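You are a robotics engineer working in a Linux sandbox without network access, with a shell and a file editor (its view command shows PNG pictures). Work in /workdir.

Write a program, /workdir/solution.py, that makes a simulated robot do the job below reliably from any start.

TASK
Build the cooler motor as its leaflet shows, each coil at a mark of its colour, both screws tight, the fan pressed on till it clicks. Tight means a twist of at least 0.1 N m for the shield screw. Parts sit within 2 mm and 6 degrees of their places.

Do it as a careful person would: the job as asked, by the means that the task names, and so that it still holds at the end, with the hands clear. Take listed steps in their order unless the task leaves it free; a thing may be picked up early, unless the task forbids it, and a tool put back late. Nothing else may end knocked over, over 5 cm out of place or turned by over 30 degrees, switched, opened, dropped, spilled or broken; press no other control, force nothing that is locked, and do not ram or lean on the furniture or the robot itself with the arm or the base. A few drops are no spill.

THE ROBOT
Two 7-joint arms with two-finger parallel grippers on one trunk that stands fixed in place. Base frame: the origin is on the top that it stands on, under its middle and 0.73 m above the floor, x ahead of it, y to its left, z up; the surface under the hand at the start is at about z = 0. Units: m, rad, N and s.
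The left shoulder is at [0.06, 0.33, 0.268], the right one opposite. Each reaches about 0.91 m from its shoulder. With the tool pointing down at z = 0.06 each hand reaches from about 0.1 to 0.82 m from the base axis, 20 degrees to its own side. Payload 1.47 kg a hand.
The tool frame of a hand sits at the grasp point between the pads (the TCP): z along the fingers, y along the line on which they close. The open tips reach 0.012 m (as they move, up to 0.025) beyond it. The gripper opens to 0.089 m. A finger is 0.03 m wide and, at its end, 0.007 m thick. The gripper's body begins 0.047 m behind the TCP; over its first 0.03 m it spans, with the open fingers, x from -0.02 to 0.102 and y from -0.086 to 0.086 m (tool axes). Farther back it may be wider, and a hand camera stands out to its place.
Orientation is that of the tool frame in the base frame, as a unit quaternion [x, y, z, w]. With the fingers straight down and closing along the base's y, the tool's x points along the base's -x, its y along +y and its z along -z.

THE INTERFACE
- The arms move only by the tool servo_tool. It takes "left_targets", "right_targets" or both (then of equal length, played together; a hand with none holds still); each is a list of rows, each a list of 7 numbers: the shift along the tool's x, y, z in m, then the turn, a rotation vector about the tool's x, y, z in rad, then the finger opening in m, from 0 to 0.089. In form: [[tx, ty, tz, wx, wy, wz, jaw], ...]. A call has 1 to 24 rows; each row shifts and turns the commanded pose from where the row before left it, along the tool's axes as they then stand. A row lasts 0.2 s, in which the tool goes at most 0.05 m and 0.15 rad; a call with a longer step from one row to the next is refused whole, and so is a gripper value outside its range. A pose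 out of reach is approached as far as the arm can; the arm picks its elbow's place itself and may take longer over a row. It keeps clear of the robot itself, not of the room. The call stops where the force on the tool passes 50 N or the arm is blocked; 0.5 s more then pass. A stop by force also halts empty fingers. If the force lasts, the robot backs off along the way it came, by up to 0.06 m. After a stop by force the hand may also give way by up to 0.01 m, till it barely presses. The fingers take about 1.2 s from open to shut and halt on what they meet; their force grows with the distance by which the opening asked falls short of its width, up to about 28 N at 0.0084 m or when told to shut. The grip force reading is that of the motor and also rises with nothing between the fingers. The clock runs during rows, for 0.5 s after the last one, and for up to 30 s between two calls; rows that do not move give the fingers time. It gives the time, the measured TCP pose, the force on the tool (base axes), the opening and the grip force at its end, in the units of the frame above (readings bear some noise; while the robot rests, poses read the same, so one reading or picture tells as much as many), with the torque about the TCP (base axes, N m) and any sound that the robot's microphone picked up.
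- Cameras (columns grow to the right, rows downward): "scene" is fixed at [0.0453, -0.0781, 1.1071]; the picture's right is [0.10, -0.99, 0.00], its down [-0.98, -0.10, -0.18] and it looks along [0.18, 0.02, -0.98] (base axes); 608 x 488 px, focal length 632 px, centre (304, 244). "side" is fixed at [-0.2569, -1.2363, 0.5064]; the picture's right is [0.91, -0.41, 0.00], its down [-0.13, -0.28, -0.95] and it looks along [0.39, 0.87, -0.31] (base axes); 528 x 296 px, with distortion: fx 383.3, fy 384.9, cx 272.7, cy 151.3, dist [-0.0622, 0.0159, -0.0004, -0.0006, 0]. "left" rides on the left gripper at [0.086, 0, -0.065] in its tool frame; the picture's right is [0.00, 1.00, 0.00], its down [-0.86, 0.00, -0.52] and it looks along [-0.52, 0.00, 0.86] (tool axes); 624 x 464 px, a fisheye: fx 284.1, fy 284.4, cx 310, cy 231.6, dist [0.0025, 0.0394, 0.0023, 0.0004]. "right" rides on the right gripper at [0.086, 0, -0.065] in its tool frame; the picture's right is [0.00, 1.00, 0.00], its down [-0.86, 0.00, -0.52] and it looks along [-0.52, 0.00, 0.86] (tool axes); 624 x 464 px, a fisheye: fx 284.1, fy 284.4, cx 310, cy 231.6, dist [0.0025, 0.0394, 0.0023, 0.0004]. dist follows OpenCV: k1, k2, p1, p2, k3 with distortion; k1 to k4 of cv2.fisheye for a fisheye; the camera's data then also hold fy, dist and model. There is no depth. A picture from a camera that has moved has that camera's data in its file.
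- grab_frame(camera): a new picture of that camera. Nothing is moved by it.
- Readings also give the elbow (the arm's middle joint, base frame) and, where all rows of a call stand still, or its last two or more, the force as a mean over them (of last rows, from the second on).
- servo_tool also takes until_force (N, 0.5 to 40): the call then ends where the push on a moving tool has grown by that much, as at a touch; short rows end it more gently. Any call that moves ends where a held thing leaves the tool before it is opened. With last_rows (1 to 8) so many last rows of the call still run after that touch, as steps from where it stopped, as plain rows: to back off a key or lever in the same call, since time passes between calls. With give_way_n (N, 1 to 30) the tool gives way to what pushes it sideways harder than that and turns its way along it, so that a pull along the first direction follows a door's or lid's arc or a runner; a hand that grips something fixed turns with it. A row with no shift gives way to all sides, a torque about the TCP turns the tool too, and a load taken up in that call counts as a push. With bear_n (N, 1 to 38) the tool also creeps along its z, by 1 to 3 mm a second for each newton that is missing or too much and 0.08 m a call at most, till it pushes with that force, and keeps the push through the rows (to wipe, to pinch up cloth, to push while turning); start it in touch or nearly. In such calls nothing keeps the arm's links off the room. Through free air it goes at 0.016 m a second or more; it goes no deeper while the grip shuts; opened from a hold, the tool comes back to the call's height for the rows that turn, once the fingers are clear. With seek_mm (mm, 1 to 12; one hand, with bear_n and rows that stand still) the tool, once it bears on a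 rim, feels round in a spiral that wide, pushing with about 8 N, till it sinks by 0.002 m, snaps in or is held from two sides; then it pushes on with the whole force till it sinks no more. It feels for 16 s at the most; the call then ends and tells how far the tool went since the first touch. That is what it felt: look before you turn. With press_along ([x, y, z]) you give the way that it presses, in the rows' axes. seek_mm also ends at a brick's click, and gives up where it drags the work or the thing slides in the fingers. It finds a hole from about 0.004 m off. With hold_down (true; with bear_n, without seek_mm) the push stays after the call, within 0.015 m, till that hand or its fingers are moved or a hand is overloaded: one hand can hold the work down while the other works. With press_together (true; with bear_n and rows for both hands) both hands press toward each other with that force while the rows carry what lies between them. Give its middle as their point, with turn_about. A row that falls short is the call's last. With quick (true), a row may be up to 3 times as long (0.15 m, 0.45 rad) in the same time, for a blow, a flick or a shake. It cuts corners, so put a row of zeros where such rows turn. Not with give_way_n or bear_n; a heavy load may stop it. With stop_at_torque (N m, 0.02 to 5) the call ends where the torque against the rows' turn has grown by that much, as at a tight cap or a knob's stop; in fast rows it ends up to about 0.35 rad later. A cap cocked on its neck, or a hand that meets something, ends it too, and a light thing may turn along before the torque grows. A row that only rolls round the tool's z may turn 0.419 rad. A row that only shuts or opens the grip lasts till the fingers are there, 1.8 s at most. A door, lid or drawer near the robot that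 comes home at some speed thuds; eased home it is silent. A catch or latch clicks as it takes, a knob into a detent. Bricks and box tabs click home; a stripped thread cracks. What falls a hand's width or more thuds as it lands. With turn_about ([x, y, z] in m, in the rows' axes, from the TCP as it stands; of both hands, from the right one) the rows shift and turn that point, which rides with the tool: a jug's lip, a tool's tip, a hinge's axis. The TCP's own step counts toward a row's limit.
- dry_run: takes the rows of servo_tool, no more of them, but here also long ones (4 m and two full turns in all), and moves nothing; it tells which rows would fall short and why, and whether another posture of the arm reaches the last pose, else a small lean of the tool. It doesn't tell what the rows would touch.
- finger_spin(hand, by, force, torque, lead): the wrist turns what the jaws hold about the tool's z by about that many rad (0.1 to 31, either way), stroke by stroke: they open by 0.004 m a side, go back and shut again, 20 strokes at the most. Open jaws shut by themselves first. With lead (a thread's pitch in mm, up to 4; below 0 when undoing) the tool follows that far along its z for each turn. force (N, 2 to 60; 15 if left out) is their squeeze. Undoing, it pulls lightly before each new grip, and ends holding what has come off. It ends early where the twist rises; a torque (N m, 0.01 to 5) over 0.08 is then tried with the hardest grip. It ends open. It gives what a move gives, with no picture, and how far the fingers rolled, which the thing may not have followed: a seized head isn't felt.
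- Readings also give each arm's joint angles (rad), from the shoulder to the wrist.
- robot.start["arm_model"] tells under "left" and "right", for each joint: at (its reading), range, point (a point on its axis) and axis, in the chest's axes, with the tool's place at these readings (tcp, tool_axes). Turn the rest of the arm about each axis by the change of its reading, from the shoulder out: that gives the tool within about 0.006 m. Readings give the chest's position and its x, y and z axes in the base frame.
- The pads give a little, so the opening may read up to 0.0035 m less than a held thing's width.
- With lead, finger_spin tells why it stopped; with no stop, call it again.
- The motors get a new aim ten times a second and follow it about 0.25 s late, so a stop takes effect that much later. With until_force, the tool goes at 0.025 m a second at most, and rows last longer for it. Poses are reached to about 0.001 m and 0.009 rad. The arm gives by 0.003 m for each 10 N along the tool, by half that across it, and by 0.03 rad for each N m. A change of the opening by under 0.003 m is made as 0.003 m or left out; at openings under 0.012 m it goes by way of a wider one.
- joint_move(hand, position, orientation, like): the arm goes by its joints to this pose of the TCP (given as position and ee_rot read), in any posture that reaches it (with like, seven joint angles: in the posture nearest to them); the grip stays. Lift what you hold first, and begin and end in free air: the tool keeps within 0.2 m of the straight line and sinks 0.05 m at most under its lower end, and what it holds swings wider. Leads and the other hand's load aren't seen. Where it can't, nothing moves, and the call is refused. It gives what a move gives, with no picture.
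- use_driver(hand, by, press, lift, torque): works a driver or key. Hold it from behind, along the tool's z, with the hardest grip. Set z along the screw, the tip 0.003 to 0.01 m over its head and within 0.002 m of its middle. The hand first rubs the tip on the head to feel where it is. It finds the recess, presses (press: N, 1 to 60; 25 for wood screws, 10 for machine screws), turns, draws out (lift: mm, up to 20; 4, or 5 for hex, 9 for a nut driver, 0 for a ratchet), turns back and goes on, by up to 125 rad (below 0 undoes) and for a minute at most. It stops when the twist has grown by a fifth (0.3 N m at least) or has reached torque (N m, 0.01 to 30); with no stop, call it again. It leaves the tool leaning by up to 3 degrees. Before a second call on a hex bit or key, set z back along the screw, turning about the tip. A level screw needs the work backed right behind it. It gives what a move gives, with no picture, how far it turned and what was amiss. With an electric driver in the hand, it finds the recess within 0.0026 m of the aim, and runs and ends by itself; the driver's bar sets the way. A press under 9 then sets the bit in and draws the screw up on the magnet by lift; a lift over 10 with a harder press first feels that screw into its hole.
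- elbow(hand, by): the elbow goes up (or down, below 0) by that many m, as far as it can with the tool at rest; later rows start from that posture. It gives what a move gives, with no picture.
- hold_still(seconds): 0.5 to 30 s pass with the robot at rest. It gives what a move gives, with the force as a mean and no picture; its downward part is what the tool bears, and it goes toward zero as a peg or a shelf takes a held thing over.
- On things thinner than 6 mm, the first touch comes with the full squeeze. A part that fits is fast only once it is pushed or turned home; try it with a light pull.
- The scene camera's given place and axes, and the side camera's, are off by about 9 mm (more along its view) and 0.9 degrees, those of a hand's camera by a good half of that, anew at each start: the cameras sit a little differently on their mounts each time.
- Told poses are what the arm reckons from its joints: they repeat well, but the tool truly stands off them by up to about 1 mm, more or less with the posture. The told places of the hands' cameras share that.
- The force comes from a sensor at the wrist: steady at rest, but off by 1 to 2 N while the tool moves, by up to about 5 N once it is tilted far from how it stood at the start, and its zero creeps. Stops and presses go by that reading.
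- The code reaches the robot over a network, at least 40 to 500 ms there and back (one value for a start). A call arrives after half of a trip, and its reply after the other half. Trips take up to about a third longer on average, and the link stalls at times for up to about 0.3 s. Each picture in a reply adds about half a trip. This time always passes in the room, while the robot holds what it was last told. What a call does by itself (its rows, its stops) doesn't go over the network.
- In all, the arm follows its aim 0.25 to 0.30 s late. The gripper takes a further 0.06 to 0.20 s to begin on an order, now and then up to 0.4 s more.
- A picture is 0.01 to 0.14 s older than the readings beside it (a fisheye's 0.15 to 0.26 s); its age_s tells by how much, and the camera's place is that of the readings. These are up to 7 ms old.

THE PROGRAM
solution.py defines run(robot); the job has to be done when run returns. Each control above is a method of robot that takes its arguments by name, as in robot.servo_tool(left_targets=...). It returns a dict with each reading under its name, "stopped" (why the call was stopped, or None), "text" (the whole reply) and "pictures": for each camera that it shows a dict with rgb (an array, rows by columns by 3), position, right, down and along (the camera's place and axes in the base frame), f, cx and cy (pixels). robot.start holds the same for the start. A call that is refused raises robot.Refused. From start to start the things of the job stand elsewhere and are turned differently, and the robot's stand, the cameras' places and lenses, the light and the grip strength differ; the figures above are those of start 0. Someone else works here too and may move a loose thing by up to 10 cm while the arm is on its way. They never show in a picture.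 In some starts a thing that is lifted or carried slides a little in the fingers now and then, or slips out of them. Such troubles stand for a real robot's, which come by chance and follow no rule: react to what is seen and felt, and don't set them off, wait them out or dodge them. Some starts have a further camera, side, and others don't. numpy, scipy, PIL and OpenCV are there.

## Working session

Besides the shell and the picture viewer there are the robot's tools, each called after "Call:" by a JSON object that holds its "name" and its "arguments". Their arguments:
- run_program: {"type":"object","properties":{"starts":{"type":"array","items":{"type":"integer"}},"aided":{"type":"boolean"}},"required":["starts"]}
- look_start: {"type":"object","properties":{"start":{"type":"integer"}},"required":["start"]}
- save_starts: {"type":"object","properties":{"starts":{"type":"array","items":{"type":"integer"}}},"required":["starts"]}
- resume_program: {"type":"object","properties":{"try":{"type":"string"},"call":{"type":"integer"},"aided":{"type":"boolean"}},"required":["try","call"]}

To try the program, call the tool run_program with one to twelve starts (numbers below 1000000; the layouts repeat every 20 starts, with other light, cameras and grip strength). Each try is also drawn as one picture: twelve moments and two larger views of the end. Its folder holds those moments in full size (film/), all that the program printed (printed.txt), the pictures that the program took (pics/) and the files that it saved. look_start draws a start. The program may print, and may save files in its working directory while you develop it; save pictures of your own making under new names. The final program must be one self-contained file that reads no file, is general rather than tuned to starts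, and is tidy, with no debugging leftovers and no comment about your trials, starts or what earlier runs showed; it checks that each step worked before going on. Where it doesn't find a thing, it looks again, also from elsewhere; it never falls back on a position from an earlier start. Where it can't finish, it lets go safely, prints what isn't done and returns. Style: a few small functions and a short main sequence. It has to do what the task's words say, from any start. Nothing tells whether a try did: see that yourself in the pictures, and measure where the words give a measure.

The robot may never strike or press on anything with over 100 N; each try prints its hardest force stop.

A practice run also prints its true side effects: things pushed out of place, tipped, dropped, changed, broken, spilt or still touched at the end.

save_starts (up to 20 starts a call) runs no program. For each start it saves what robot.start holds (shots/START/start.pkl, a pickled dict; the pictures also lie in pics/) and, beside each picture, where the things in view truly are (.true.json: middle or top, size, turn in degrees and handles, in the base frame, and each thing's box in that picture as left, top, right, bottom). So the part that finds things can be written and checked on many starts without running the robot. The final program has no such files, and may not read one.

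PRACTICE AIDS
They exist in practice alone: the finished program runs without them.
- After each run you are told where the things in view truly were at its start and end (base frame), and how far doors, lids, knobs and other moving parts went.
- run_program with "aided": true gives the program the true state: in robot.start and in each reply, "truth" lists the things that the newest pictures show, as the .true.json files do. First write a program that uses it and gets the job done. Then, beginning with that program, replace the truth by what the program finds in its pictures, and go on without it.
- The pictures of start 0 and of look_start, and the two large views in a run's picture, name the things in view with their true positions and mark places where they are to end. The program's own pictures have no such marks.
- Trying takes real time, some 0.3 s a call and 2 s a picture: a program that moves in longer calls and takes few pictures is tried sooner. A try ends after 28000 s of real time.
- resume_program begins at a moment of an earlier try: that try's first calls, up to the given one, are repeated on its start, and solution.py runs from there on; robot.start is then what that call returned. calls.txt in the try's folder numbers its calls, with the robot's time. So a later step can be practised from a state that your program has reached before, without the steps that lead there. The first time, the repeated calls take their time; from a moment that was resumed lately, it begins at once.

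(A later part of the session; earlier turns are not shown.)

```bash
cd /workdir && cat src/a_geometry.py src/b_things.py
```

```text
"""Builds the cooler motor of the leaflet with two arms and their hand cameras."""
from dataclasses import dataclass
from functools import lru_cache
from itertools import product

import cv2
import numpy as np
from scipy.optimize import least_squares
from scipy.spatial import ConvexHull
from scipy.spatial.transform import Rotation

MM = 0.001


# ---------------------------------------------------------------- poses (4 x 4) and solids

def pose(axes=np.eye(3), place=(0, 0, 0)):
    matrix = np.eye(4)
    matrix[:3, :3], matrix[:3, 3] = axes, place
    return matrix


def shift(x=0.0, y=0.0, z=0.0):
    return pose(place=(x, y, z))


def turn(axis, degrees):
    return pose(Rotation.from_euler(axis, degrees, degrees=True).as_matrix())


def inverse(at):
    return pose(at[:3, :3].T, -at[:3, :3].T @ at[:3, 3])


def carried(at, points):
    return np.asarray(points) @ at[:3, :3].T + at[:3, 3]


def nudged(at, step):
    """The pose moved by step[:3] and turned about its own origin by step[3:], in base axes."""
    return pose(Rotation.from_rotvec(step[3:]).as_matrix() @ at[:3, :3], at[:3, 3] + step[:3])


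def step_between(start, end):
    return np.r_[end[:3, 3] - start[:3, 3], Rotation.from_matrix(end[:3, :3] @ start[:3, :3].T).as_rotvec()]


def length(vector):
    return float(np.linalg.norm(vector))


def unit(vector):
    return vector / np.linalg.norm(vector, axis=-1, keepdims=True)


def heading(vector):
    return float(np.degrees(np.arctan2(vector[1], vector[0])))


def apart(first, second):
    """The level distance between two poses."""
    return length(first[:2, 3] - second[:2, 3])


class Solid:
    """A convex body of one colour, from its corners in mm."""

    def __init__(self, corners, colour, smooth=False):
        self.corners, self.colour, self.smooth = np.array(corners, float) * MM, colour, smooth
        planes = np.unique(ConvexHull(self.corners).equations.round(6), axis=0).astype(np.float32)
        self.normals, self.offsets = planes[:, :3], planes[:, 3]
        self.centre = self.corners.mean(0)
        self.radius = np.linalg.norm(self.corners - self.centre, axis=1).max()
        axis = np.abs(self.normals).argmax(1)
        self.sides = 2 * axis + (self.normals[np.arange(len(axis)), axis] > 0)
        if smooth:
            self.sides[axis < 2] = 0

    def placed(self, at):
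        return Solid(carried(at, self.corners) / MM, self.colour, self.smooth)


def rod(colour, z, radius, top_radius=None, x=0.0, y=0.0):
    """An upright cylinder or cone."""
    count = 16 if radius < 10 else 24 if radius < 30 else 48
    angles = np.arange(count) * 2 * np.pi / count
    return Solid([(x + r * np.cos(a), y + r * np.sin(a), height) for a in angles
                  for r, height in zip((radius, top_radius or radius), z)], colour, smooth=True)


def slab(colour, x, y, z, far_y=None):
    """A box, whose width may change along x."""
    return Solid([(a, b, c) for a, ys in zip(x, (y, far_y or y)) for b in ys for c in z], colour)


def prism(colour, outline, z):
    return Solid([(x, y, height) for x, y in outline for height in z], colour)


def tube(start, end, radius):
    """A cylinder round the line between two points in m, reaching a little past both."""
    axes = Rotation.align_vectors([end - start], [(0, 0, 1)])[0].as_matrix()
    return rod("any", (-0.6 * radius, length(end - start) / MM + 0.6 * radius), radius).placed(pose(axes, start))


def both(half):
    return -half, half


def cast(solids, at, eye, rays):
    """For each unit ray: the distance to the first face met, and that face's number (-1 for none)."""
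    eye, rays = carried(inverse(at), eye), (rays @ at[:3, :3]).astype(np.float32)
    depth, face = np.full(len(rays), np.inf, np.float32), np.full(len(rays), -1)
    for solid, number in zip(solids, np.cumsum([0] + [len(solid.sides) for solid in solids])):
        towards = (solid.centre - eye).astype(np.float32)
        near = np.flatnonzero(towards @ towards - (rays @ towards) ** 2 < solid.radius ** 2)
        slope = solid.normals @ rays[near].T
        reach = -(solid.offsets + solid.normals @ eye.astype(np.float32))[:, None] / (slope + 1e-12)
        entering = np.where(slope < 0, reach, -np.inf)
        first = entering.max(0)
        hit = (first > 0) & (first < np.where(slope > 0, reach, np.inf).min(0)) & (first < depth[near])
        depth[near[hit]] = first[hit]
        face[near[hit]] = number + entering[:, hit].argmax(0)
    return depth, face


def clearance(solids, at, points, enough=0.03):
    """How far the points keep off the solids, up to `enough`; below 0 where one is inside."""
    points, least = carried(inverse(at), points), enough
    for solid in solids:
        near = points[np.linalg.norm(points - solid.centre, axis=1) < solid.radius + least]
        if len(near):
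            least = min(least, float((near @ solid.normals.T + solid.offsets).max(1).min()))
    return least


def skin(solids, spacing):
    """Points all over the solids' surfaces."""
    points = []
    for solid in solids:
        for a, b, c in solid.corners[ConvexHull(solid.corners).simplices]:
            count = int(max(length(b - a), length(c - a), length(c - b)) / spacing) + 2
            u, v = np.mgrid[:count, :count].reshape(2, -1, 1) / (count - 1)
            points.append((a + u * (b - a) + v * (c - a))[(u + v)[:, 0] < 1.001])
    points = np.concatenate(points)
    return points[np.unique((points / spacing * 1.5).round(), axis=0, return_index=True)[1]]


def finger_reach(gap):
    """How far the fingertips stand beyond the TCP at this opening."""
    return float(np.interp(gap, [0.026, 0.036, 0.05, 0.07, 0.089], [0.025, 0.0244, 0.0226, 0.0186, 0.0124]))


@lru_cache(maxsize=None)
def gripper(gap_mm):
    """The gripper in its tool frame: two tips, two fingers, two links, body, box, wrist, camera."""
    half, tip = gap_mm / 2, finger_reach(gap_mm * MM) / MM
    sides = (1, -1)
    return ([slab("tool", both(15), (s * half, s * (half + 7)), (tip - 11, tip)) for s in sides]
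            + [slab("tool", both(15), (s * half, s * (half + 12.5)), (tip - 47, tip - 11)) for s in sides]
            + [Solid([(x, s * y, z) for x in both(13) for y, z in (
                (half + 2, tip - 40), (half + 22, tip - 33), (50 + 0.38 * gap_mm, -42),
                (50 + 0.38 * gap_mm, -68), (8, -68))], "tool") for s in sides]
            + [Solid([(s * x, y, z) for s in sides for y in both(52)
                      for x, z in ((22, -47), (35, -62), (35, -155))], "tool"),
               slab("tool", (-52, -30), both(18), (-112, -75)),
               rod("tool", (-250, -155), 46),
               slab("tool", (30, 108), both(18), (-110, -47))])


@lru_cache(maxsize=None)
def gripper_skin(gap_mm):
    solids = gripper(gap_mm)
    return np.concatenate([skin(solids[:4], 0.004), skin(solids[4:], 0.012)])


# ---------------------------------------------------------------- the things of the job (sizes in mm)

@dataclass(eq=False)
class Kind:
    """A shape about its own middle, the ways it can rest (a tilt, and turns to try), its telltale colour
    and the size of the spot that has it, and how many of it there are."""
    name: str
    solids: list
    stances: list
    key: str = "any"
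    spot: float = 8
    count: int = 1

    def __post_init__(self):
        self.corners = np.concatenate([solid.corners for solid in self.solids])
        self.radius = np.linalg.norm(self.corners, axis=1).max()
        self.skins = [skin([solid], 0.03) if solid.radius > 0.06 else solid.corners for solid in self.solids]
        self.normals = np.concatenate([solid.normals for solid in self.solids])
        faces = [(solid.colour, side) for solid in self.solids for side in solid.sides]
        self.colours = np.array([colour for colour, _ in faces] + ["none"])
        self.regions = np.array([faces.index(face) for face in faces] + [-1])

    def foot(self, at):
        return carried(at, self.corners)[:, 2].min()

    def resting(self, at, floor=0.0):
        """The pose, lowered or raised till the shape stands on a floor of that height."""
        return shift(z=floor - self.foot(at)) @ at

    def poses(self, place, floor=0.0, stance=0):
        tilt, angles = self.stances[stance]
        return [self.resting(shift(*place) @ turn("z", angle) @ tilt, floor) for angle in angles]


def ring(colour, radius, half, bore, bore_colour="hole"):
    return [rod(colour, both(half), radius), rod(bore_colour, both(half + 0.02), bore)]


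def coil(tape):
    return [slab("iron", (-12.7, -9.6), both(7.5), both(12)),
            slab("white", (-9.5, -8.1), both(9.7), both(17.5)),
            slab("copper", (-8.1, 7.3), both(9.4), both(18.8), both(12.4)),
            slab(tape, (-5.6, 4.9), both(10.5), both(20), both(12.9)),
            slab("iron", (7.3, 13.3), both(2.9), both(12), both(5.1))]


def around(solid, angles):
    return [solid.placed(turn("z", angle)) for angle in angles]


def turns(step, span=360):
    return range(0, span, step)


UPRIGHT, LYING = np.eye(4), turn("y", 90)
ROUND = [(UPRIGHT, [0]), (LYING, turns(20, 180))]
COIL_STANCES = [(UPRIGHT, turns(15)), (turn("x", 90) @ turn("z", -12.9), turns(15)), (turn("y", -90), turns(15, 180))]
MARK_RADIUS, MARK_HEIGHT, LUG_RADIUS = 0.0527, 0.0422, 0.066

WASHER = Kind("washer", ring("blue", 13, 1, 7.7, "any"), ROUND[:1], "blue")
BEARING = Kind("bearing", [rod("steel", both(4), 13), rod("seal", both(4.01), 11), rod("steel", both(4.02), 6.8),
                           rod("hole", both(4.03), 5.2)], ROUND, "seal", 7, 2)
RED_COIL = Kind("red coil", coil("red"), COIL_STANCES, "red", 8, 4)
YELLOW_COIL = Kind("yellow coil", coil("yellow"), COIL_STANCES, "yellow", 8, 4)
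ROTOR = Kind("rotor", [rod("grey", (-34.2, -5.2), 22), rod("steel", (-42.2, 26.8), 5), rod("steel", (26.8, 42.2), 4)],
             [(UPRIGHT, [0]), (turn("y", 28), turns(20)), (LYING, turns(15))], "grey", 12)
SPACER = Kind("spacer", ring("brass", 8, 4.5, 5.2), ROUND, "brass", 5)
SHIELD = Kind("shield", [rod("teal", (-13, 0), 56), rod("teal", (0, 5), 56, 19), rod("teal", (5, 13), 19),
                         rod("hole", (13, 13.02), 6)]
              + [solid for y in both(66) for solid in (rod("teal", (-13, -5), 7.5, y=y),
                                                       rod("any", (-5, -4.98), 3.4, y=y))]
              + [slab("teal", both(5), both(66), (-13, -5.05))], [(UPRIGHT, turns(6, 180))], "teal", 30)
SCREW = Kind("screw", [rod("screw", (8, 12), 5.5), rod("screw", (-12, 8), 3)],
             [(turn("y", 81), turns(20)), (turn("y", 180), [0])], "screw", 5, 2)
SLINGER = Kind("slinger", ring("black", 13, 3, 4, "any"), ROUND, "black")
FAN = Kind("fan", [rod("cream", both(10), 12), rod("any", both(10.02), 4.2)]
           + around(prism("cream", [(x, s * y) for x, y in ((11, 4.5), (33, 12), (42, 6.5)) for s in (1, -1)], (-6, -3)),
                    turns(60)),
           [(UPRIGHT, turns(10, 60))], "cream", 20)
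DRIVER = Kind("driver", [rod("red", (-102, -96), 10, 14.5), rod("red", (-96, -85), 14.5, 16), rod("black", (-85, -50), 16),
                         rod("black", (-50, -23), 16, 12.5), rod("red", (-23, 0), 12.5), rod("any", (0, 99), 3),
                         rod("any", (99, 102), 3, 0.8)],
              [(turn("y", 93.7), turns(6))], "black", 12)
HOUSING = Kind("housing", [rod("teal", (-21, -11), 55)] + [rod("teal", both(21), 7.5, y=y) for y in both(66)]
               + [solid for s in (1, -1) for solid in around(prism("stator", [
                   (43.5, s * 3.9), (43.5, s * 18), (50.8, s * 21), (53.1, s * 14.4), (54.5, s * 7.7)], (-11, 21)), turns(45))]
               + around(slab("stator", (49, 54.8), both(7.7), (-11, 21)), turns(45))
               + around(slab("red", (50.3, 54.8), both(6.1), (21, 21.2)), turns(90))
               + around(slab("yellow", (50.3, 54.8), both(6.1), (21, 21.2)), (45, 135, 225, 315)),
               [(UPRIGHT, turns(6, 180))], "teal", 25)
BLOCK = Kind("block", [slab("brown", both(25), both(75), both(7.5)), slab("any", both(11), both(97), (-7.5, -3))],
             [(UPRIGHT, turns(6, 180))], "brown", 25)
RAIL = Kind("rail", [slab("brown", both(17.5), both(85), both(4)), slab("any", both(11), both(107), (-4, 0.5))]
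            + [rod("any", z, radius, y=y) for y in (-49, 7, 62) for z, radius in (((4, 4.1), 14), ((4, 10), 9))],
            [(UPRIGHT, turns(6))], "brown", 25)
LEAFLET = Kind("leaflet", [Solid([(x, y, z) for y in both(210) for x, z in ((-97, -132), (97, -132), (58, 133))],
                                 "card")], [(UPRIGHT, range(-40, 41, 4))], "card", 80)
POST = Kind("post", [rod("any", (0, 45), 52), slab("any", (-40, 62), both(30), (45, 125)), rod("any", (125, 600), 22)], [])
COLUMN = Kind("arm's column", [rod("any", (0, 12), 65), rod("any", (12, 300), 50)], [])


@dataclass(eq=False)
class Thing:
    kind: Kind
    at: np.ndarray
    score: float = 0.0
    fitted: bool = False  # a part of the motor by now

    @property
    def place(self):
        return self.at[:3, 3]
```

```bash
cd /workdir && cat src/c_vision.py
```

```text
# ---------------------------------------------------------------- seeing

class View:
    """A picture of a hand's fisheye camera; `offset` is how the camera truly sits on its mount,
    `links` are the solids of the arms that may be in the way."""

    def __init__(self, picture, tool, gap, offset, links=()):
        self.picture, self.tool, self.offset = picture, tool, offset
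        self.told = told_pose(picture)
        self.rgb = picture["rgb"].astype(np.float32)
        self.focal, self.middle = np.array([picture["f"], picture["fy"]]), np.array([picture["cx"], picture["cy"]])
        rows, columns = self.rgb.shape[:2]
        rays = self.rays(np.dstack(np.meshgrid(np.arange(columns), np.arange(rows)))[::2, ::2]).reshape(-1, 3)
        free = cast(gripper(round(gap / MM))[:-1], tool, self.eye, rays)[1] < 0
        free &= cast(links, np.eye(4), self.eye, rays)[1] < 0
        free &= rays @ self.camera[:3, 2] > np.cos(LENS_ANGLE)
        small = self.rgb[::2, ::2]
        self.free = cv2.resize(cv2.erode(free.reshape(small.shape[:2]).astype(np.uint8), np.ones((5, 5))),
                               (columns, rows), interpolation=cv2.INTER_NEAREST)
        self.wood = wood_colour(small.reshape(-1, 3)[free & (rays[:, 2] < -0.4)])
        self.tint = tints(self.rgb, self.wood)
        self.votes = lru_cache(maxsize=None)(lambda colour: votes(self.tint, colour) * self.free)

    @property
    def camera(self):
        return self.told @ nudged(np.eye(4), self.offset)

    @property
    def eye(self):
        return self.camera[:3, 3]

    def _bent(self, angle):
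        return angle * np.polyval([*self.picture["dist"][::-1], 1], angle ** 2)

    def project(self, points):
        local = carried(inverse(self.camera), points)
        side = np.hypot(local[..., 0], local[..., 1]) + 1e-12
        scale = self._bent(np.arctan2(side, local[..., 2])) / side
        return self.middle + self.focal * local[..., :2] * scale[..., None]

    def rays(self, pixels):
        flat = (pixels - self.middle) / self.focal
        side, angles = np.linalg.norm(flat, axis=-1, keepdims=True) + 1e-12, np.linspace(0, 1.6, 400)
        angle = np.interp(side, self._bent(angles), angles)
        return np.concatenate([flat / side * np.sin(angle), np.cos(angle)], -1) @ self.camera[:3, :3].T

    def pixels(self, points):
        """Where rows of points appear, in the form that `picked` takes."""
        return self.project(points).astype(np.float32)

    def unexplained(self, things):
        """The free part of the picture that none of these things covers."""
        free = self.free.copy()
        for thing in things:
            if unit(thing.place - self.eye) @ self.camera[:3, 2] > 0.3 - 3 * thing.kind.radius:
                for points in thing.kind.skins:
                    hull = cv2.convexHull(self.project(carried(thing.at, points)).round().astype(np.int32))
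                    cv2.polylines(cv2.fillConvexPoly(free, hull, 0), [hull], True, 0, 4)
        return free

    def shows(self, points):
        """Whether the gripper and the picture's rim leave these points visible."""
        return picked(self.free, self.pixels(np.atleast_2d(points)[None]))[0] > 0


def picked(image, pixels):
    return cv2.remap(image, pixels, None, cv2.INTER_LINEAR)


LENS_ANGLE = 1.08


def told_pose(picture):
    axes = np.array([picture["right"], picture["down"], picture["along"]]).T
    return pose(Rotation.from_matrix(axes).as_matrix(), picture["position"])


def tints(rgb, wood):
    """Colours as compared with the bench's wood: redness, blueness and brightness, all as logarithms."""
    logs = np.log(np.maximum(rgb, 0) / wood + 0.06)
    return np.stack([logs[..., 0] - logs[..., 1], logs[..., 2] - logs[..., 1], logs.mean(-1)], -1)


TINTS = {  # the mean of the three, and their spread
    "wood": (0.01, 0.0, -0.15, 0.035, 0.035, 0.45), "red": (0.9, 0.12, -0.55, 0.3, 0.12, 0.45),
    "yellow": (0.0, -0.75, 0.0, 0.12, 0.25, 0.4), "copper": (0.35, -0.25, -0.7, 0.3, 0.35, 0.55),
    "white": (-0.05, 0.14, 0.2, 0.08, 0.09, 0.35), "iron": (-0.04, 0.16, -0.7, 0.07, 0.09, 0.35),
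    "black": (-0.08, 0.18, -1.0, 0.06, 0.08, 0.3), "hole": (0.0, 0.0, -1.4, 0.3, 0.3, 0.5),
    "blue": (-0.07, 0.45, -0.75, 0.13, 0.09, 0.35), "seal": (0.45, 0.21, -0.3, 0.25, 0.07, 0.4),
    "steel": (-0.06, 0.23, 0.2, 0.1, 0.07, 0.45), "grey": (-0.13, 0.22, 0.0, 0.04, 0.06, 0.35),
    "brass": (0.11, -0.24, -0.5, 0.08, 0.12, 0.65), "teal": (-0.54, 0.15, -0.4, 0.13, 0.06, 0.45),
    "screw": (-0.06, 0.14, -0.6, 0.06, 0.08, 0.5), "cream": (-0.12, 0.17, 0.45, 0.04, 0.05, 0.22),
    "brown": (0.3, -0.16, -0.55, 0.06, 0.07, 0.3), "stator": (-0.14, 0.24, -0.3, 0.06, 0.05, 0.35),
    "card": (-0.14, 0.21, 0.5, 0.05, 0.06, 0.35)}
STRONG = ("red", "yellow", "teal", "brown", "brass")  # these keep their hue on upright faces; the others mirror the bench


def votes(tint, colour):
    """From -1 to 1: how much more these tints look like that colour than like the bench or anything else."""
    def likelihood(name):
        mean, spread = np.float32(TINTS[name]).reshape(2, 3)
        return -0.5 * (((tint - mean) / spread) ** 2).sum(-1) - np.log(spread).sum()
    return np.tanh((likelihood(colour) - np.logaddexp(likelihood("wood"), 0.0)) / 3)


def wood_colour(colours):
    """The bench's colour, from pixels of which many show it."""
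    red, green, blue = colours.T
    wood = (red > 0.95 * green) & (red < 1.7 * green) & (blue < 0.9 * red) & (blue > 0.45 * green) & (green > 45)
    return np.median(colours[wood] if wood.sum() > 200 else colours, axis=0) + 1e-3


class Patch:
    """A square part of a view, as a pinhole camera would see it that looks straight at a point."""

    def __init__(self, view, centre, radius, size):
        self.eye, self.size = view.eye, size
        along = unit(centre - self.eye)
        right = unit(np.cross(along, view.camera[:3, :3] @ (0.4, 0.9, 0)))
        self.axes = np.array([right, np.cross(along, right), along])
        self.focal = size / 2 * length(centre - self.eye) / radius
        self.rays = self.ray(np.dstack(np.meshgrid(np.arange(size), np.arange(size))))
        pixels = view.pixels(self.eye + self.rays)
        self.rgb, self.free = picked(view.rgb, pixels), picked(view.free, pixels) > 0
        self.wood = view.wood
        self.blur = max(0.6, 0.9 * self.focal / view.focal[0])

    def ray(self, pixels):
        flat = (np.asarray(pixels) - (self.size - 1) / 2) / self.focal
        return unit(flat @ self.axes[:2] + self.axes[2])

    def draw(self, solids, at):
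        depth, face = cast(solids, at, self.eye, self.rays.reshape(-1, 3))
        return depth.reshape(self.free.shape), face.reshape(self.free.shape)

    def nearest(self, things):
        """The distance, pixel by pixel, to the nearest of these things."""
        depths = [self.draw(thing.kind.solids, thing.at)[0] for thing in things]
        return np.min([np.full(self.free.shape, np.inf)] + depths, axis=0)


def blurred(image, sigma):
    return cv2.GaussianBlur(image.astype(np.float32), (0, 0), sigma)


def outline_terms(patch, kind, at, hidden, softness):
    """Least-squares terms that pull the borders of the drawn faces onto those of the picture, and how much
    of the picture's detail these borders explain."""
    depth, face = patch.draw(kind.solids, at)
    face, depth = kind.regions[face], np.minimum(depth, 9)
    free = patch.free & ~(hidden < np.where(face < 0, length(at[:3, 3] - patch.eye), depth))
    image = np.sqrt(np.maximum(patch.rgb, 0) / patch.wood)
    sigma = np.hypot(patch.blur, softness)
    drawn, slopes = np.zeros_like(image), np.zeros((2, *image.shape), np.float32)
    for number in np.unique(face):
        soft = blurred(face == number, sigma)
        weight = ((face == number) * free * blurred(face == number, patch.blur) ** 6)[..., None]
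        local = blurred(np.dstack([image * weight, weight]), 3 * patch.blur + softness)
        mean = (image * weight).sum((0, 1)) / (weight.sum() + 1e-9)
        colour = (local[..., :3] + 1e-4 * mean) / (local[..., 3:] + 1e-4)
        drawn += soft[..., None] * colour
        slopes += np.array(np.gradient(soft))[::-1, ..., None] * colour
    error = (blurred(image, softness) if softness else image) - drawn
    width = np.ones((2 * int(2 * sigma) + 1,) * 2, np.uint8)
    depth = cv2.erode(depth, width)
    used = (depth < 9) & (cv2.erode(free.astype(np.uint8), width) > 0) & (np.abs(slopes).sum((0, 3)) > 0.005)
    seen = patch.rays[used] * depth[used, None]
    local = seen @ patch.axes.T
    flow = patch.focal / local[:, 2, None, None] * (patch.axes[:2] - (local[:, :2] / local[:, 2:])[..., None] * patch.axes[2])
    flow = np.concatenate([flow, np.cross((seen + patch.eye - at[:3, 3])[:, None], flow)], -1)
    jacobian = -np.einsum("dnc,ndk->nck", slopes[:, used], flow)
    left, whole = (0.003 + (rest[used] ** 2).sum(1) for rest in (error, image - blurred(image, 3 * sigma)))
    weight = 1 / left / (4 * sigma ** 2)
    return (np.einsum("n,nck,ncl->kl", weight, jacobian, jacobian),
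            np.einsum("n,nck,nc->k", weight, jacobian, error[used]), np.log(whole / left).sum() / sigma ** 2)


def refine(kind, at, views, freedom, hiding=(), axes=np.eye(3)):
    """The pose at which the shape best fits the views, and how much of their detail it explains. `freedom` is the
    expected error along and about `axes` (mm, degrees); `hiding` are things that may stand in the way."""
    spread = np.kron(np.eye(2), axes) * np.r_[np.array(freedom[:3]) * MM, np.radians(freedom[3:])]
    size = int(np.clip(2 * kind.radius / 0.0005, 80, 220))
    patches = [Patch(view, at[:3, 3], 1.1 * kind.radius + 0.005, size) for view in views]
    hidden, total = [patch.nearest(hiding) for patch in patches], np.zeros(6)
    for softness in (2.5, 2.5, 1.5, 1.5, 0.7, 0, 0, 0):
        terms = [outline_terms(patch, kind, nudged(at, spread @ total), depth, softness)
                 for patch, depth in zip(patches, hidden)]
        normal, pull, explained = (sum(column) for column in zip(*terms))
        total += 1.3 * np.linalg.solve(spread.T @ normal @ spread + np.eye(6), spread.T @ pull - total)
    return nudged(at, spread @ total), explained


class Judge:
    """Scores poses of a shape near one place by the colours that a view has there: the shape's own colours on
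    it, and round it the bare bench, or at least not more of the shape's colour."""

    def __init__(self, kind, view, place, hiding):
        self.kind, self.view = kind, view
        self.patch = Patch(view, place, 1.25 * kind.radius + 0.005, 44)
        self.hidden = self.patch.nearest(hiding)

    def tally(self, at, shifts):
        """For each shift of the pose: the votes on the shape, their number, those round it, and their number."""
        kind, view, patch = self.kind, self.view, self.patch
        depth, face = patch.draw(kind.solids, at)
        upward = np.r_[kind.normals @ at[2, :3] > 0.35, False]
        colours = np.where(upward | np.isin(kind.colours, STRONG), kind.colours, "any")[face]
        depth = np.minimum(depth, 9)
        blur = 2 * int(min(1.5 * patch.blur, 3)) + 1
        rim = cv2.erode(depth, np.ones((blur, blur))) == 9
        depth = np.where(face < 0, cv2.erode(depth, np.ones((blur + 4, blur + 4))), depth)
        colours[face < 0] = "any"
        colours[rim] = np.where(np.isinf(self.hidden) & (kind is not LEAFLET), "wood", "rim")[rim]
        asked = (depth < 9) & (depth < self.hidden + 0.001) & (colours != "any")
        sums = np.zeros((4, len(shifts)))
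        if asked.any():
            points = patch.eye + patch.rays[asked] * depth[asked, None]
            still, along_x, along_y = view.pixels(points + np.array([[[0, 0, 0]], [[MM, 0, 0]], [[0, MM, 0]]]))
            pixels = still + np.tensordot(np.float32(shifts[:, :2] / MM), [along_x - still, along_y - still], 1)
            for colour in set(colours[asked]):
                these, row = np.ascontiguousarray(pixels[:, colours[asked] == colour]), 2 * (colour in ("wood", "rim"))
                sums[row + 1] += picked(view.free, these).sum(1)
                if colour != "rim":
                    sums[row] += picked(view.votes(colour), these).sum(1) * (0.4 if row else 1)
                if row:
                    sums[row] -= 0.6 * np.maximum(picked(view.votes(kind.key), these), 0).sum(1)
        return sums


def level_shifts(reach, count):
    return np.array([(x, y, 0) for x in np.linspace(-reach, reach, count) for y in np.linspace(-reach, reach, count)])


def likeness(kind, at, views, hiding=()):
    """Up to 1: how well the views agree that the shape is there; 0 if they hardly show it."""
    sums = sum(Judge(kind, view, at[:3, 3], hiding).tally(at, np.zeros((1, 3))) for view in views)[:, 0]
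    return float(sums[0] / (sums[1] + 10) + sums[2] / (sums[3] + 10))


def best_poses(kind, poses, views, reach, hiding=()):
    """These poses, each moved level by up to `reach` to where the views vote most for it: the best few."""
    def ranked(candidates, shifts):
        judges = [Judge(kind, view, candidates[0][:3, 3], hiding) for view in views]
        totals = [sum(judge.tally(at, shifts) for judge in judges)[::2].sum(0) for at in candidates]
        return [(total.max(), shift(*shifts[total.argmax()]) @ at) for total, at in zip(totals, candidates)]

    step = min(0.2 * kind.radius, 0.8 * kind.spot * MM)
    rough = sorted(ranked(poses, level_shifts(reach, 2 * int(reach / step) + 3)), key=lambda pair: -pair[0])
    fine = [ranked([at], level_shifts(step, 7))[0] for _, at in rough[:6]]
    return [at for _, at in sorted(fine, key=lambda pair: -pair[0])]


def hints(kind, views, area, hiding):
    """Places within the area (x from, to; y from, to) that have the kind's telltale colour and bare bench
    nearby, best first."""
    spacing = max(0.002, kind.spot * MM / 5)
    height = 0.5 * kind.poses((0, 0, 0))[0][2, 3] + 0.006
    x, y = np.meshgrid(np.arange(*area[0], spacing), np.arange(*area[1], spacing))
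    grid, sums = np.dstack([x, y, np.full(x.shape, height)]), np.zeros((3, *x.shape))
    for view in views:
        rows = np.abs(y[:, 0] - view.eye[1]) < 0.25 + view.eye[2] / 2
        if not rows.any():
            continue
        pixels = view.pixels(grid[rows])
        weight = picked(view.unexplained(hiding), pixels) * (0.09 / ((grid[rows] - view.eye) ** 2).sum(2)) ** 3
        sums[:, rows] += weight * np.array([np.maximum(picked(view.votes(kind.key), pixels), 0),
                                            picked(view.votes("wood"), pixels) > -0.2, np.ones(weight.shape)])
    colour, wood = sums[:2] / (sums[2] + 0.02)
    sigma = kind.spot * MM / spacing
    spots = blurred(colour, sigma) - 0.7 * blurred(colour, 2.5 * sigma)
    peaks = (spots == cv2.dilate(spots, np.ones((5, 5)))) & (spots > 0.04)
    peaks &= blurred(wood, (0.02 + kind.radius / 2) / spacing) > 0.1
    return grid[peaks][np.argsort(-spots[peaks])]
```

```bash
cd /workdir && cat src/d_arm.py src/e_bench.py
```

```text
# ---------------------------------------------------------------- the arms

OPEN, LONGEST_STRETCH = 0.089, 0.635


class Trouble(Exception):
    """A step did not go as planned and has to be tried anew."""


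def tool_down(place, camera_heading, pitch=0.0):
    """Fingers down, the camera on the side of that heading; pitch swings the fingers toward the camera's side."""
    return shift(*place) @ turn("z", camera_heading) @ turn("x", 180) @ turn("y", pitch)


class Arm:
    """One arm: `tool` is where it stands, `aim` where it was told to, `grasp` the held thing's pose in the tool."""

    def __init__(self, robot, side):
        self.robot, self.side = robot, side
        model, chest = robot.start["arm_model"][side], np.array(robot.start["chest position"])
        self.zero, self.limits = np.array(model["at"]), np.array(model["range"])
        self.axes, self.pivots = unit(np.array(model["axis"])), np.array(model["point"]) + chest
        self.zero_tool = pose(Rotation.from_matrix(np.array(model["tool_axes"]).T).as_matrix(), model["tcp"] + chest)
        self.base = self.pivots[0] * (1, 1, 0)
        self.offset, self.held, self.grasp, self.parked, self.mounts = np.zeros(6), None, None, False, []
        self.read(robot.start)
        self.aim, self.jaw = self.tool, OPEN

    def read(self, reply):
        self.tool = pose(Rotation.from_quat(reply[f"{self.side}_ee_rot"]).as_matrix(), reply[f"{self.side}_position"])
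        self.gap, self.angles = reply[f"{self.side}_finger_gap"], np.array(reply[f"{self.side}_joint angles"])
        if self.held:
            self.held.at = self.tool @ self.grasp
            if self.gap < 0.003 or "left the tool" in (reply["stopped"] or ""):
                lost, self.held, self.aim = self.held, None, self.tool
                lost.score = 0.0
                raise Trouble(f"the {lost.kind.name} slipped out")
        return reply

    def view(self, picture, links):
        """The view for a picture just taken; the camera's told place is steadier than the tool's."""
        self.mounts.append(inverse(self.tool) @ told_pose(picture))
        mount = np.mean(self.mounts, axis=0)
        self.mount = pose(Rotation.from_matrix(mount[:3, :3]).as_matrix(), mount[:3, 3])
        return View(picture, told_pose(picture) @ inverse(self.mount), self.gap, self.offset, links)

    def outline(self):
        """Points of the gripper and its load, in the tool frame."""
        hand = gripper_skin(round(max(self.gap, self.jaw) / MM))
        return np.r_[hand, carried(self.grasp, self.held.kind.corners)] if self.held else hand

    def links(self, with_hand):
        pivots = self.chain(self.angles[None])[1][0]
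        line = [self.base, pivots[1], pivots[3], pivots[4]]
        hand = [tube(pivots[4], self.tool[:3, 3], 110)] if with_hand else []
        return [tube(a, b, radius) for a, b, radius in zip(line, line[1:], (52, 65, 65))] + hand

    def chain(self, angles):
        """For rows of joint angles: the tool poses, a point on each joint's axis, and these axes."""
        at, pivots, axes = np.tile(np.eye(4), (len(angles), 1, 1)), [], []
        for pivot, axis, change in zip(self.pivots, self.axes, (angles - self.zero).T):
            pivots.append(at[:, :3, :3] @ pivot + at[:, :3, 3])
            axes.append(at[:, :3, :3] @ axis)
            joint = np.tile(np.eye(4), (len(angles), 1, 1))
            joint[:, :3, :3] = Rotation.from_rotvec(change[:, None] * axis).as_matrix()
            joint[:, :3, 3] = pivot - joint[:, :3, :3] @ pivot
            at = at @ joint
        return at @ self.zero_tool, np.stack(pivots, 1), np.stack(axes, 1)

    def postures(self, tools):
        """Joint angles for each tool pose, and how awkward they are (infinite where out of reach)."""
        tools = np.array(tools)
        wrists = tools[:, :3, 3] - 0.25 * tools[:, :3, 2] - self.base
        angles = np.tile([0, 0.2, 0, 1.4, 0, 1.2, 0], (len(tools), 1))
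        angles[:, 0] = np.arctan2(wrists[:, 1], wrists[:, 0]) * self.axes[0, 2]
        at, _, axes = self.chain(angles)
        angles[:, 6] = np.arctan2((np.cross(at[:, :3, 0], tools[:, :3, 0]) * axes[:, 6]).sum(1),
                                  (at[:, :3, 0] * tools[:, :3, 0]).sum(1))
        ease, bounded = np.array([1, 1, 0.15, 1, 1, 1, 1]), [1, 3, 5]
        for _ in range(25):
            at, pivots, axes = self.chain(angles)
            turning = Rotation.from_matrix(tools[:, :3, :3] @ at[:, :3, :3].transpose(0, 2, 1)).as_rotvec()
            error = np.c_[tools[:, :3, 3] - at[:, :3, 3], 0.3 * turning]
            rates = np.concatenate([np.cross(axes, at[:, None, :3, 3] - pivots), 0.3 * axes], 2) * ease[:, None]
            step = (rates @ np.linalg.solve(rates.transpose(0, 2, 1) @ rates + 1e-4 * np.eye(6), error[..., None]))[..., 0]
            angles += ease * step / np.maximum(1, 2 * np.abs(step).max(1, keepdims=True))
            angles[:, bounded] = np.clip(angles[:, bounded], *(self.limits[bounded] + (0.08, -0.08)).T)
        angles = (angles + np.pi) % (2 * np.pi) - np.pi
        spare = np.minimum(angles - self.limits[:, 0], self.limits[:, 1] - angles)
        stretch = np.linalg.norm(pivots[:, 4] - pivots[:, 1], axis=1)
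        cost = (np.abs(angles[:, 2]) + 0.3 * np.abs(angles[:, 4]) + 3 * np.maximum(0.4 - spare, 0).sum(1)
                + 30 * np.maximum(stretch - 0.6, 0) + 0.05 * np.abs(angles[:, 6]))
        reached = (np.linalg.norm(error, axis=1) < 0.001) & (spare.min(1) > 0.07) & (stretch < LONGEST_STRETCH)
        return angles, np.where(reached, cost, np.inf)

    def short_of(self, tool):
        return length(step_between(self.tool, tool) * (1, 1, 1, 0.1, 0.1, 0.1))

    def jump(self, tool, angles):
        """Goes there by the joints; False if the robot finds no way."""
        try:
            self.read(self.robot.joint_move(
                hand=self.side, position=tool[:3, 3].tolist(), like=np.clip(angles, *self.limits.T).tolist(),
                orientation=Rotation.from_matrix(tool[:3, :3]).as_quat().tolist()))
        except self.robot.Refused:
            return False
        arrived = self.short_of(tool) < 0.004
        self.aim, self.parked = tool if arrived else self.tool, False
        return arrived

    def rows(self, rows, **options):
        targets = [[*map(float, row), float(self.jaw)] for row in rows]
        return self.read(self.robot.servo_tool(**{f"{self.side}_targets": targets}, **options))

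    def feel(self, tool, force=3, pace=0.002):
        """Goes there in a straight line at `pace` m a row till it meets that force; gives the way left."""
        whole = step_between(self.aim, tool)
        count = int(max(length(whole[:3]) / pace, length(whole[3:]) / 0.14)) + 1
        way = [nudged(self.aim, whole * index / count) for index in range(count + 1)]
        for first in range(0, count, 24):
            part = way[first:first + 25]
            stopped = self.rows([step_between(np.eye(4), inverse(a) @ b) for a, b in zip(part, part[1:])],
                                **{"until_force": force} if force else {})["stopped"]
            self.aim = part[-1]
            if stopped:
                along = unit(whole[:3] + 1e-9)
                on_line = shift(*along * (along @ (self.tool - self.aim)[:3, 3])) @ self.aim
                self.aim = on_line if "row's line" in stopped else self.tool
                break
        return self.short_of(tool)

    def slide(self, tool, force=None):
        """Goes there in a straight line that should be free."""
        if self.feel(tool, force, pace=0.025) > 0.004:
            raise Trouble(f"the {self.side} hand was held up")

    def rise(self, height):
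        self.feel(shift(z=height) @ self.aim, force=None, pace=0.02)

    def grip(self, opening):
        if opening != self.jaw:
            self.jaw = min(opening, OPEN)
            self.rows([np.zeros(6)])

    def bear(self, way, force, **options):
        """Presses along a way in base axes."""
        reply = self.rows([np.zeros(6)] * 8, bear_n=force, press_along=(way @ self.tool[:3, :3]).tolist(), **options)
        self.aim = self.tool
        return reply


# ---------------------------------------------------------------- what is known of the bench

KINDS = (LEAFLET, HOUSING, SHIELD, BLOCK, RAIL, DRIVER, FAN, RED_COIL, YELLOW_COIL, ROTOR, BEARING, WASHER, SPACER,
         SLINGER, SCREW)
SURE = 0.25  # the likeness from which a thing counts as seen
DEBUG = False


def nearest_views(views, place, count):
    shown = [view for view in views if view.shows(place)[0]]
    return sorted(shown, key=lambda view: length(view.eye - place) ** 2 / (view.eye[2] - place[2]))[:count]


def square(place, reach):
    return [(middle - reach, middle + reach) for middle in place[:2]]


class Bench:
    """The arms and the things seen so far. A thing with a score of 0 has gone from its place."""

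    def __init__(self, robot):
        self.robot, self.arms = robot, [Arm(robot, side) for side in ("left", "right")]
        self.stands = [Thing(POST, np.eye(4), 1)] + [Thing(COLUMN, shift(*arm.base), 1) for arm in self.arms]
        self.things, self.area = [], ((-0.02, 0.72), (-0.6, 0.3))

    def other(self, arm):
        return self.arms[1 - self.arms.index(arm)]

    def look(self, arm, reply=None):
        reply = reply or self.robot.grab_frame(camera=arm.side)
        return arm.view(reply["pictures"][arm.side], arm.links(False) + self.other(arm).links(True))

    def of(self, kind):
        return [thing for thing in self.things if thing.kind is kind]

    def near(self, place, reach, but=None):
        return [thing for thing in self.stands + self.things
                if thing is not but and thing.score and length(thing.place[:2] - place[:2]) < thing.kind.radius + reach]

    def room(self, tool, points, but=None):
        """How far these points of the tool keep off all things."""
        points = carried(tool, points)
        return min([0.03] + [clearance(thing.kind.solids, thing.at, points) for thing in self.near(tool[:3, 3], 0.25, but)])

    def floors(self, kind, place):
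        """The heights on which a thing of that kind could rest about there."""
        supports = [thing for thing in self.near(place, 0.01) if thing.fitted or thing.kind in (RAIL, BLOCK)]
        if kind.radius > 0.03 or not supports:
            return {0.0}
        rays = unit(level_shifts(0.005, 3) - (0, 0, 1))
        depths = [cast(thing.kind.solids, thing.at, place * (1, 1, 0) + (0, 0, 1), rays)[0] for thing in supports]
        return set(np.maximum(1 - np.min(depths, axis=0), 0).round(3).tolist())

    def locate(self, kind, views, place, reach, but=None):
        """The likeliest thing of that kind near a place, if any. Colours tell where it is, edges how it lies."""
        views = nearest_views(views, place, 3)
        hiding, guesses, found = self.near(place, 0.08, but), [], []
        for floor, stance in product(self.floors(kind, place) if views else (), range(len(kind.stances))):
            poses = best_poses(kind, kind.poses(place, floor, stance), views[:2], reach, hiding)
            unlike = [at for at in poses if length(step_between(poses[0], at)[3:]) > 0.7]
            guesses += [(likeness(kind, at, views[:2], hiding), at) for at in [poses[0], *unlike[:1]]]
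        guesses.sort(key=lambda guess: -guess[0])
        for score, at in guesses[:4]:
            if score > max(0.3 * SURE, guesses[0][0] - 0.25):
                tilt = 0.01 if abs(at[2, 2]) > 0.99 else 2
                at, explained = refine(kind, at, views[:2], (4, 4, 0.1, tilt, tilt, 10), hiding)
                thing = Thing(kind, at, likeness(kind, at, views, hiding))
                found.append((max(explained, 1) * (thing.score + 0.2), thing))
                if DEBUG: print("      ", kind.name, at[:3, 3].round(3), round(heading(at[:3, 0])), at[2].round(1)[:3], round(score, 2), round(thing.score, 2), round(explained))
        return max(found, key=lambda pair: pair[0], default=(0, None))[1]

    def taken(self, kind, place):
        """Whether a known thing is at that place."""
        return any(clearance(thing.kind.solids, thing.at, place[None]) < 0
                   or (thing.kind.key == kind.key and length(thing.place - place) < 0.8 * kind.radius)
                   for thing in self.near(place, 0.05))

    def search(self, kinds, views, area, on_top=False):
        """Adds what the views show of the things that are not yet known; with `on_top`, also on other things."""
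        for kind in kinds:
            missing = kind.count - len(self.of(kind))
            if not missing:
                continue
            hiding = [thing for thing in self.near(np.zeros(3), np.inf)
                      if not (thing.kind is RAIL and kind in (WASHER, BEARING))
                      and not (on_top and thing.kind in (RAIL, BLOCK, HOUSING, SHIELD))]
            places, found = hints(kind, views, area, hiding), []
            for place in places[:missing + 5]:
                if sum(thing.score > 2 * SURE for thing in found) < missing:
                    thing = self.locate(kind, views, place, 0.075 if kind is DRIVER else 0.5 * kind.radius)
                    found += [thing] if thing and all(apart(thing.at, twin.at) > 0.003 for twin in found) else []
            note(kind.name, len(places), [(*t.place[:2].round(3).tolist(), round(t.score, 2)) for t in found])
            for thing in sorted(found, key=lambda thing: -thing.score):
                inside = all(low < value < high for value, (low, high) in zip(thing.place, area))
                if inside and thing.score > SURE and len(self.of(kind)) < kind.count and not self.taken(kind, thing.place):
                    self.things.append(thing)

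    def track(self, thing, views, freedom):
        """The thing's pose in these views, or None where the newest does not show it about there."""
        kind, hiding = thing.kind, self.near(thing.place, 0.12, thing)
        voted = best_poses(kind, [thing.at], views[-1:], 0.015, hiding)[0]
        at = refine(kind, thing.at, views, freedom, hiding)[0]
        scores = [likeness(kind, pose, views[-1:], hiding) for pose in (at, voted)]
        note("track", kind.name, np.round(scores, 2), (step_between(thing.at, at) * (1e3, 1e3, 1e3, 57, 57, 57)).round(1),
             round(apart(at, voted) * 1e3, 1))
        return at if scores[0] > 0.6 * SURE and (apart(at, voted) < 0.004 or scores[0] > 0.85 * scores[1]) else None

    def track_loose(self, thing, views):
        tilt = 0.01 if abs(thing.at[2, 2]) > 0.99 else 5
        at = self.track(thing, views, (3, 3, 1 if len(views) > 1 else 0.1, tilt, tilt, 8))
        if at is None:
            thing.score = 0.0
            raise Trouble(f"the {thing.kind.name} is not where it was")
        thing.at = at

    def part(self, kind):
        return next((thing for thing in self.of(kind) if thing.fitted), None)

    def track_motor(self, views):
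        """Follows the motor, which stands loose, by its housing or by its shield once that is on."""
        lead = self.part(SHIELD) or self.part(HOUSING)
        at = self.track(lead, views, (2, 2, 1 if len(views) > 1 else 0.1, 0.01, 0.01, 3))
        moved = at is None
        if moved:
            at = self.whereabouts(lead, views[-1:])
        change = at @ inverse(lead.at)
        for thing in self.things:
            if thing.fitted:
                thing.at = change @ thing.at
        if moved:
            raise Trouble("the motor has been moved")

    def whereabouts(self, lead, views):
        """The pose of the motor's leading part after the motor has been moved."""
        hiding = [thing for thing in self.near(lead.place, 0.25) if not thing.fitted]
        poses = [lead.at @ turn("z", angle) for angle in range(-90, 90, 6)]
        at = best_poses(lead.kind, poses, views, 0.11, hiding)[0]
        at = refine(lead.kind, at, views, (4, 4, 0.1, 0.01, 0.01, 8), hiding)[0]
        return at if likeness(lead.kind, at, views, hiding) > 0.5 * SURE else lead.at

    def track_held(self, arm, view):
        """Corrects the held thing's pose in the tool: it may have slid or swung between the pads."""
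        thing = arm.held
        at = refine(thing.kind, view.tool @ arm.grasp, [view], (0.6, 0.6, 2, 1.5, 3, 1.5), axes=view.tool[:3, :3])[0]
        note("held", thing.kind.name, round(likeness(thing.kind, at, [view]), 2),
             (step_between(arm.grasp, inverse(view.tool) @ at) * (1e3, 1e3, 1e3, 57, 57, 57)).round(1))
        thing.at, arm.grasp = at, inverse(view.tool) @ at


def note(*words):
    print("   ", *words)
```

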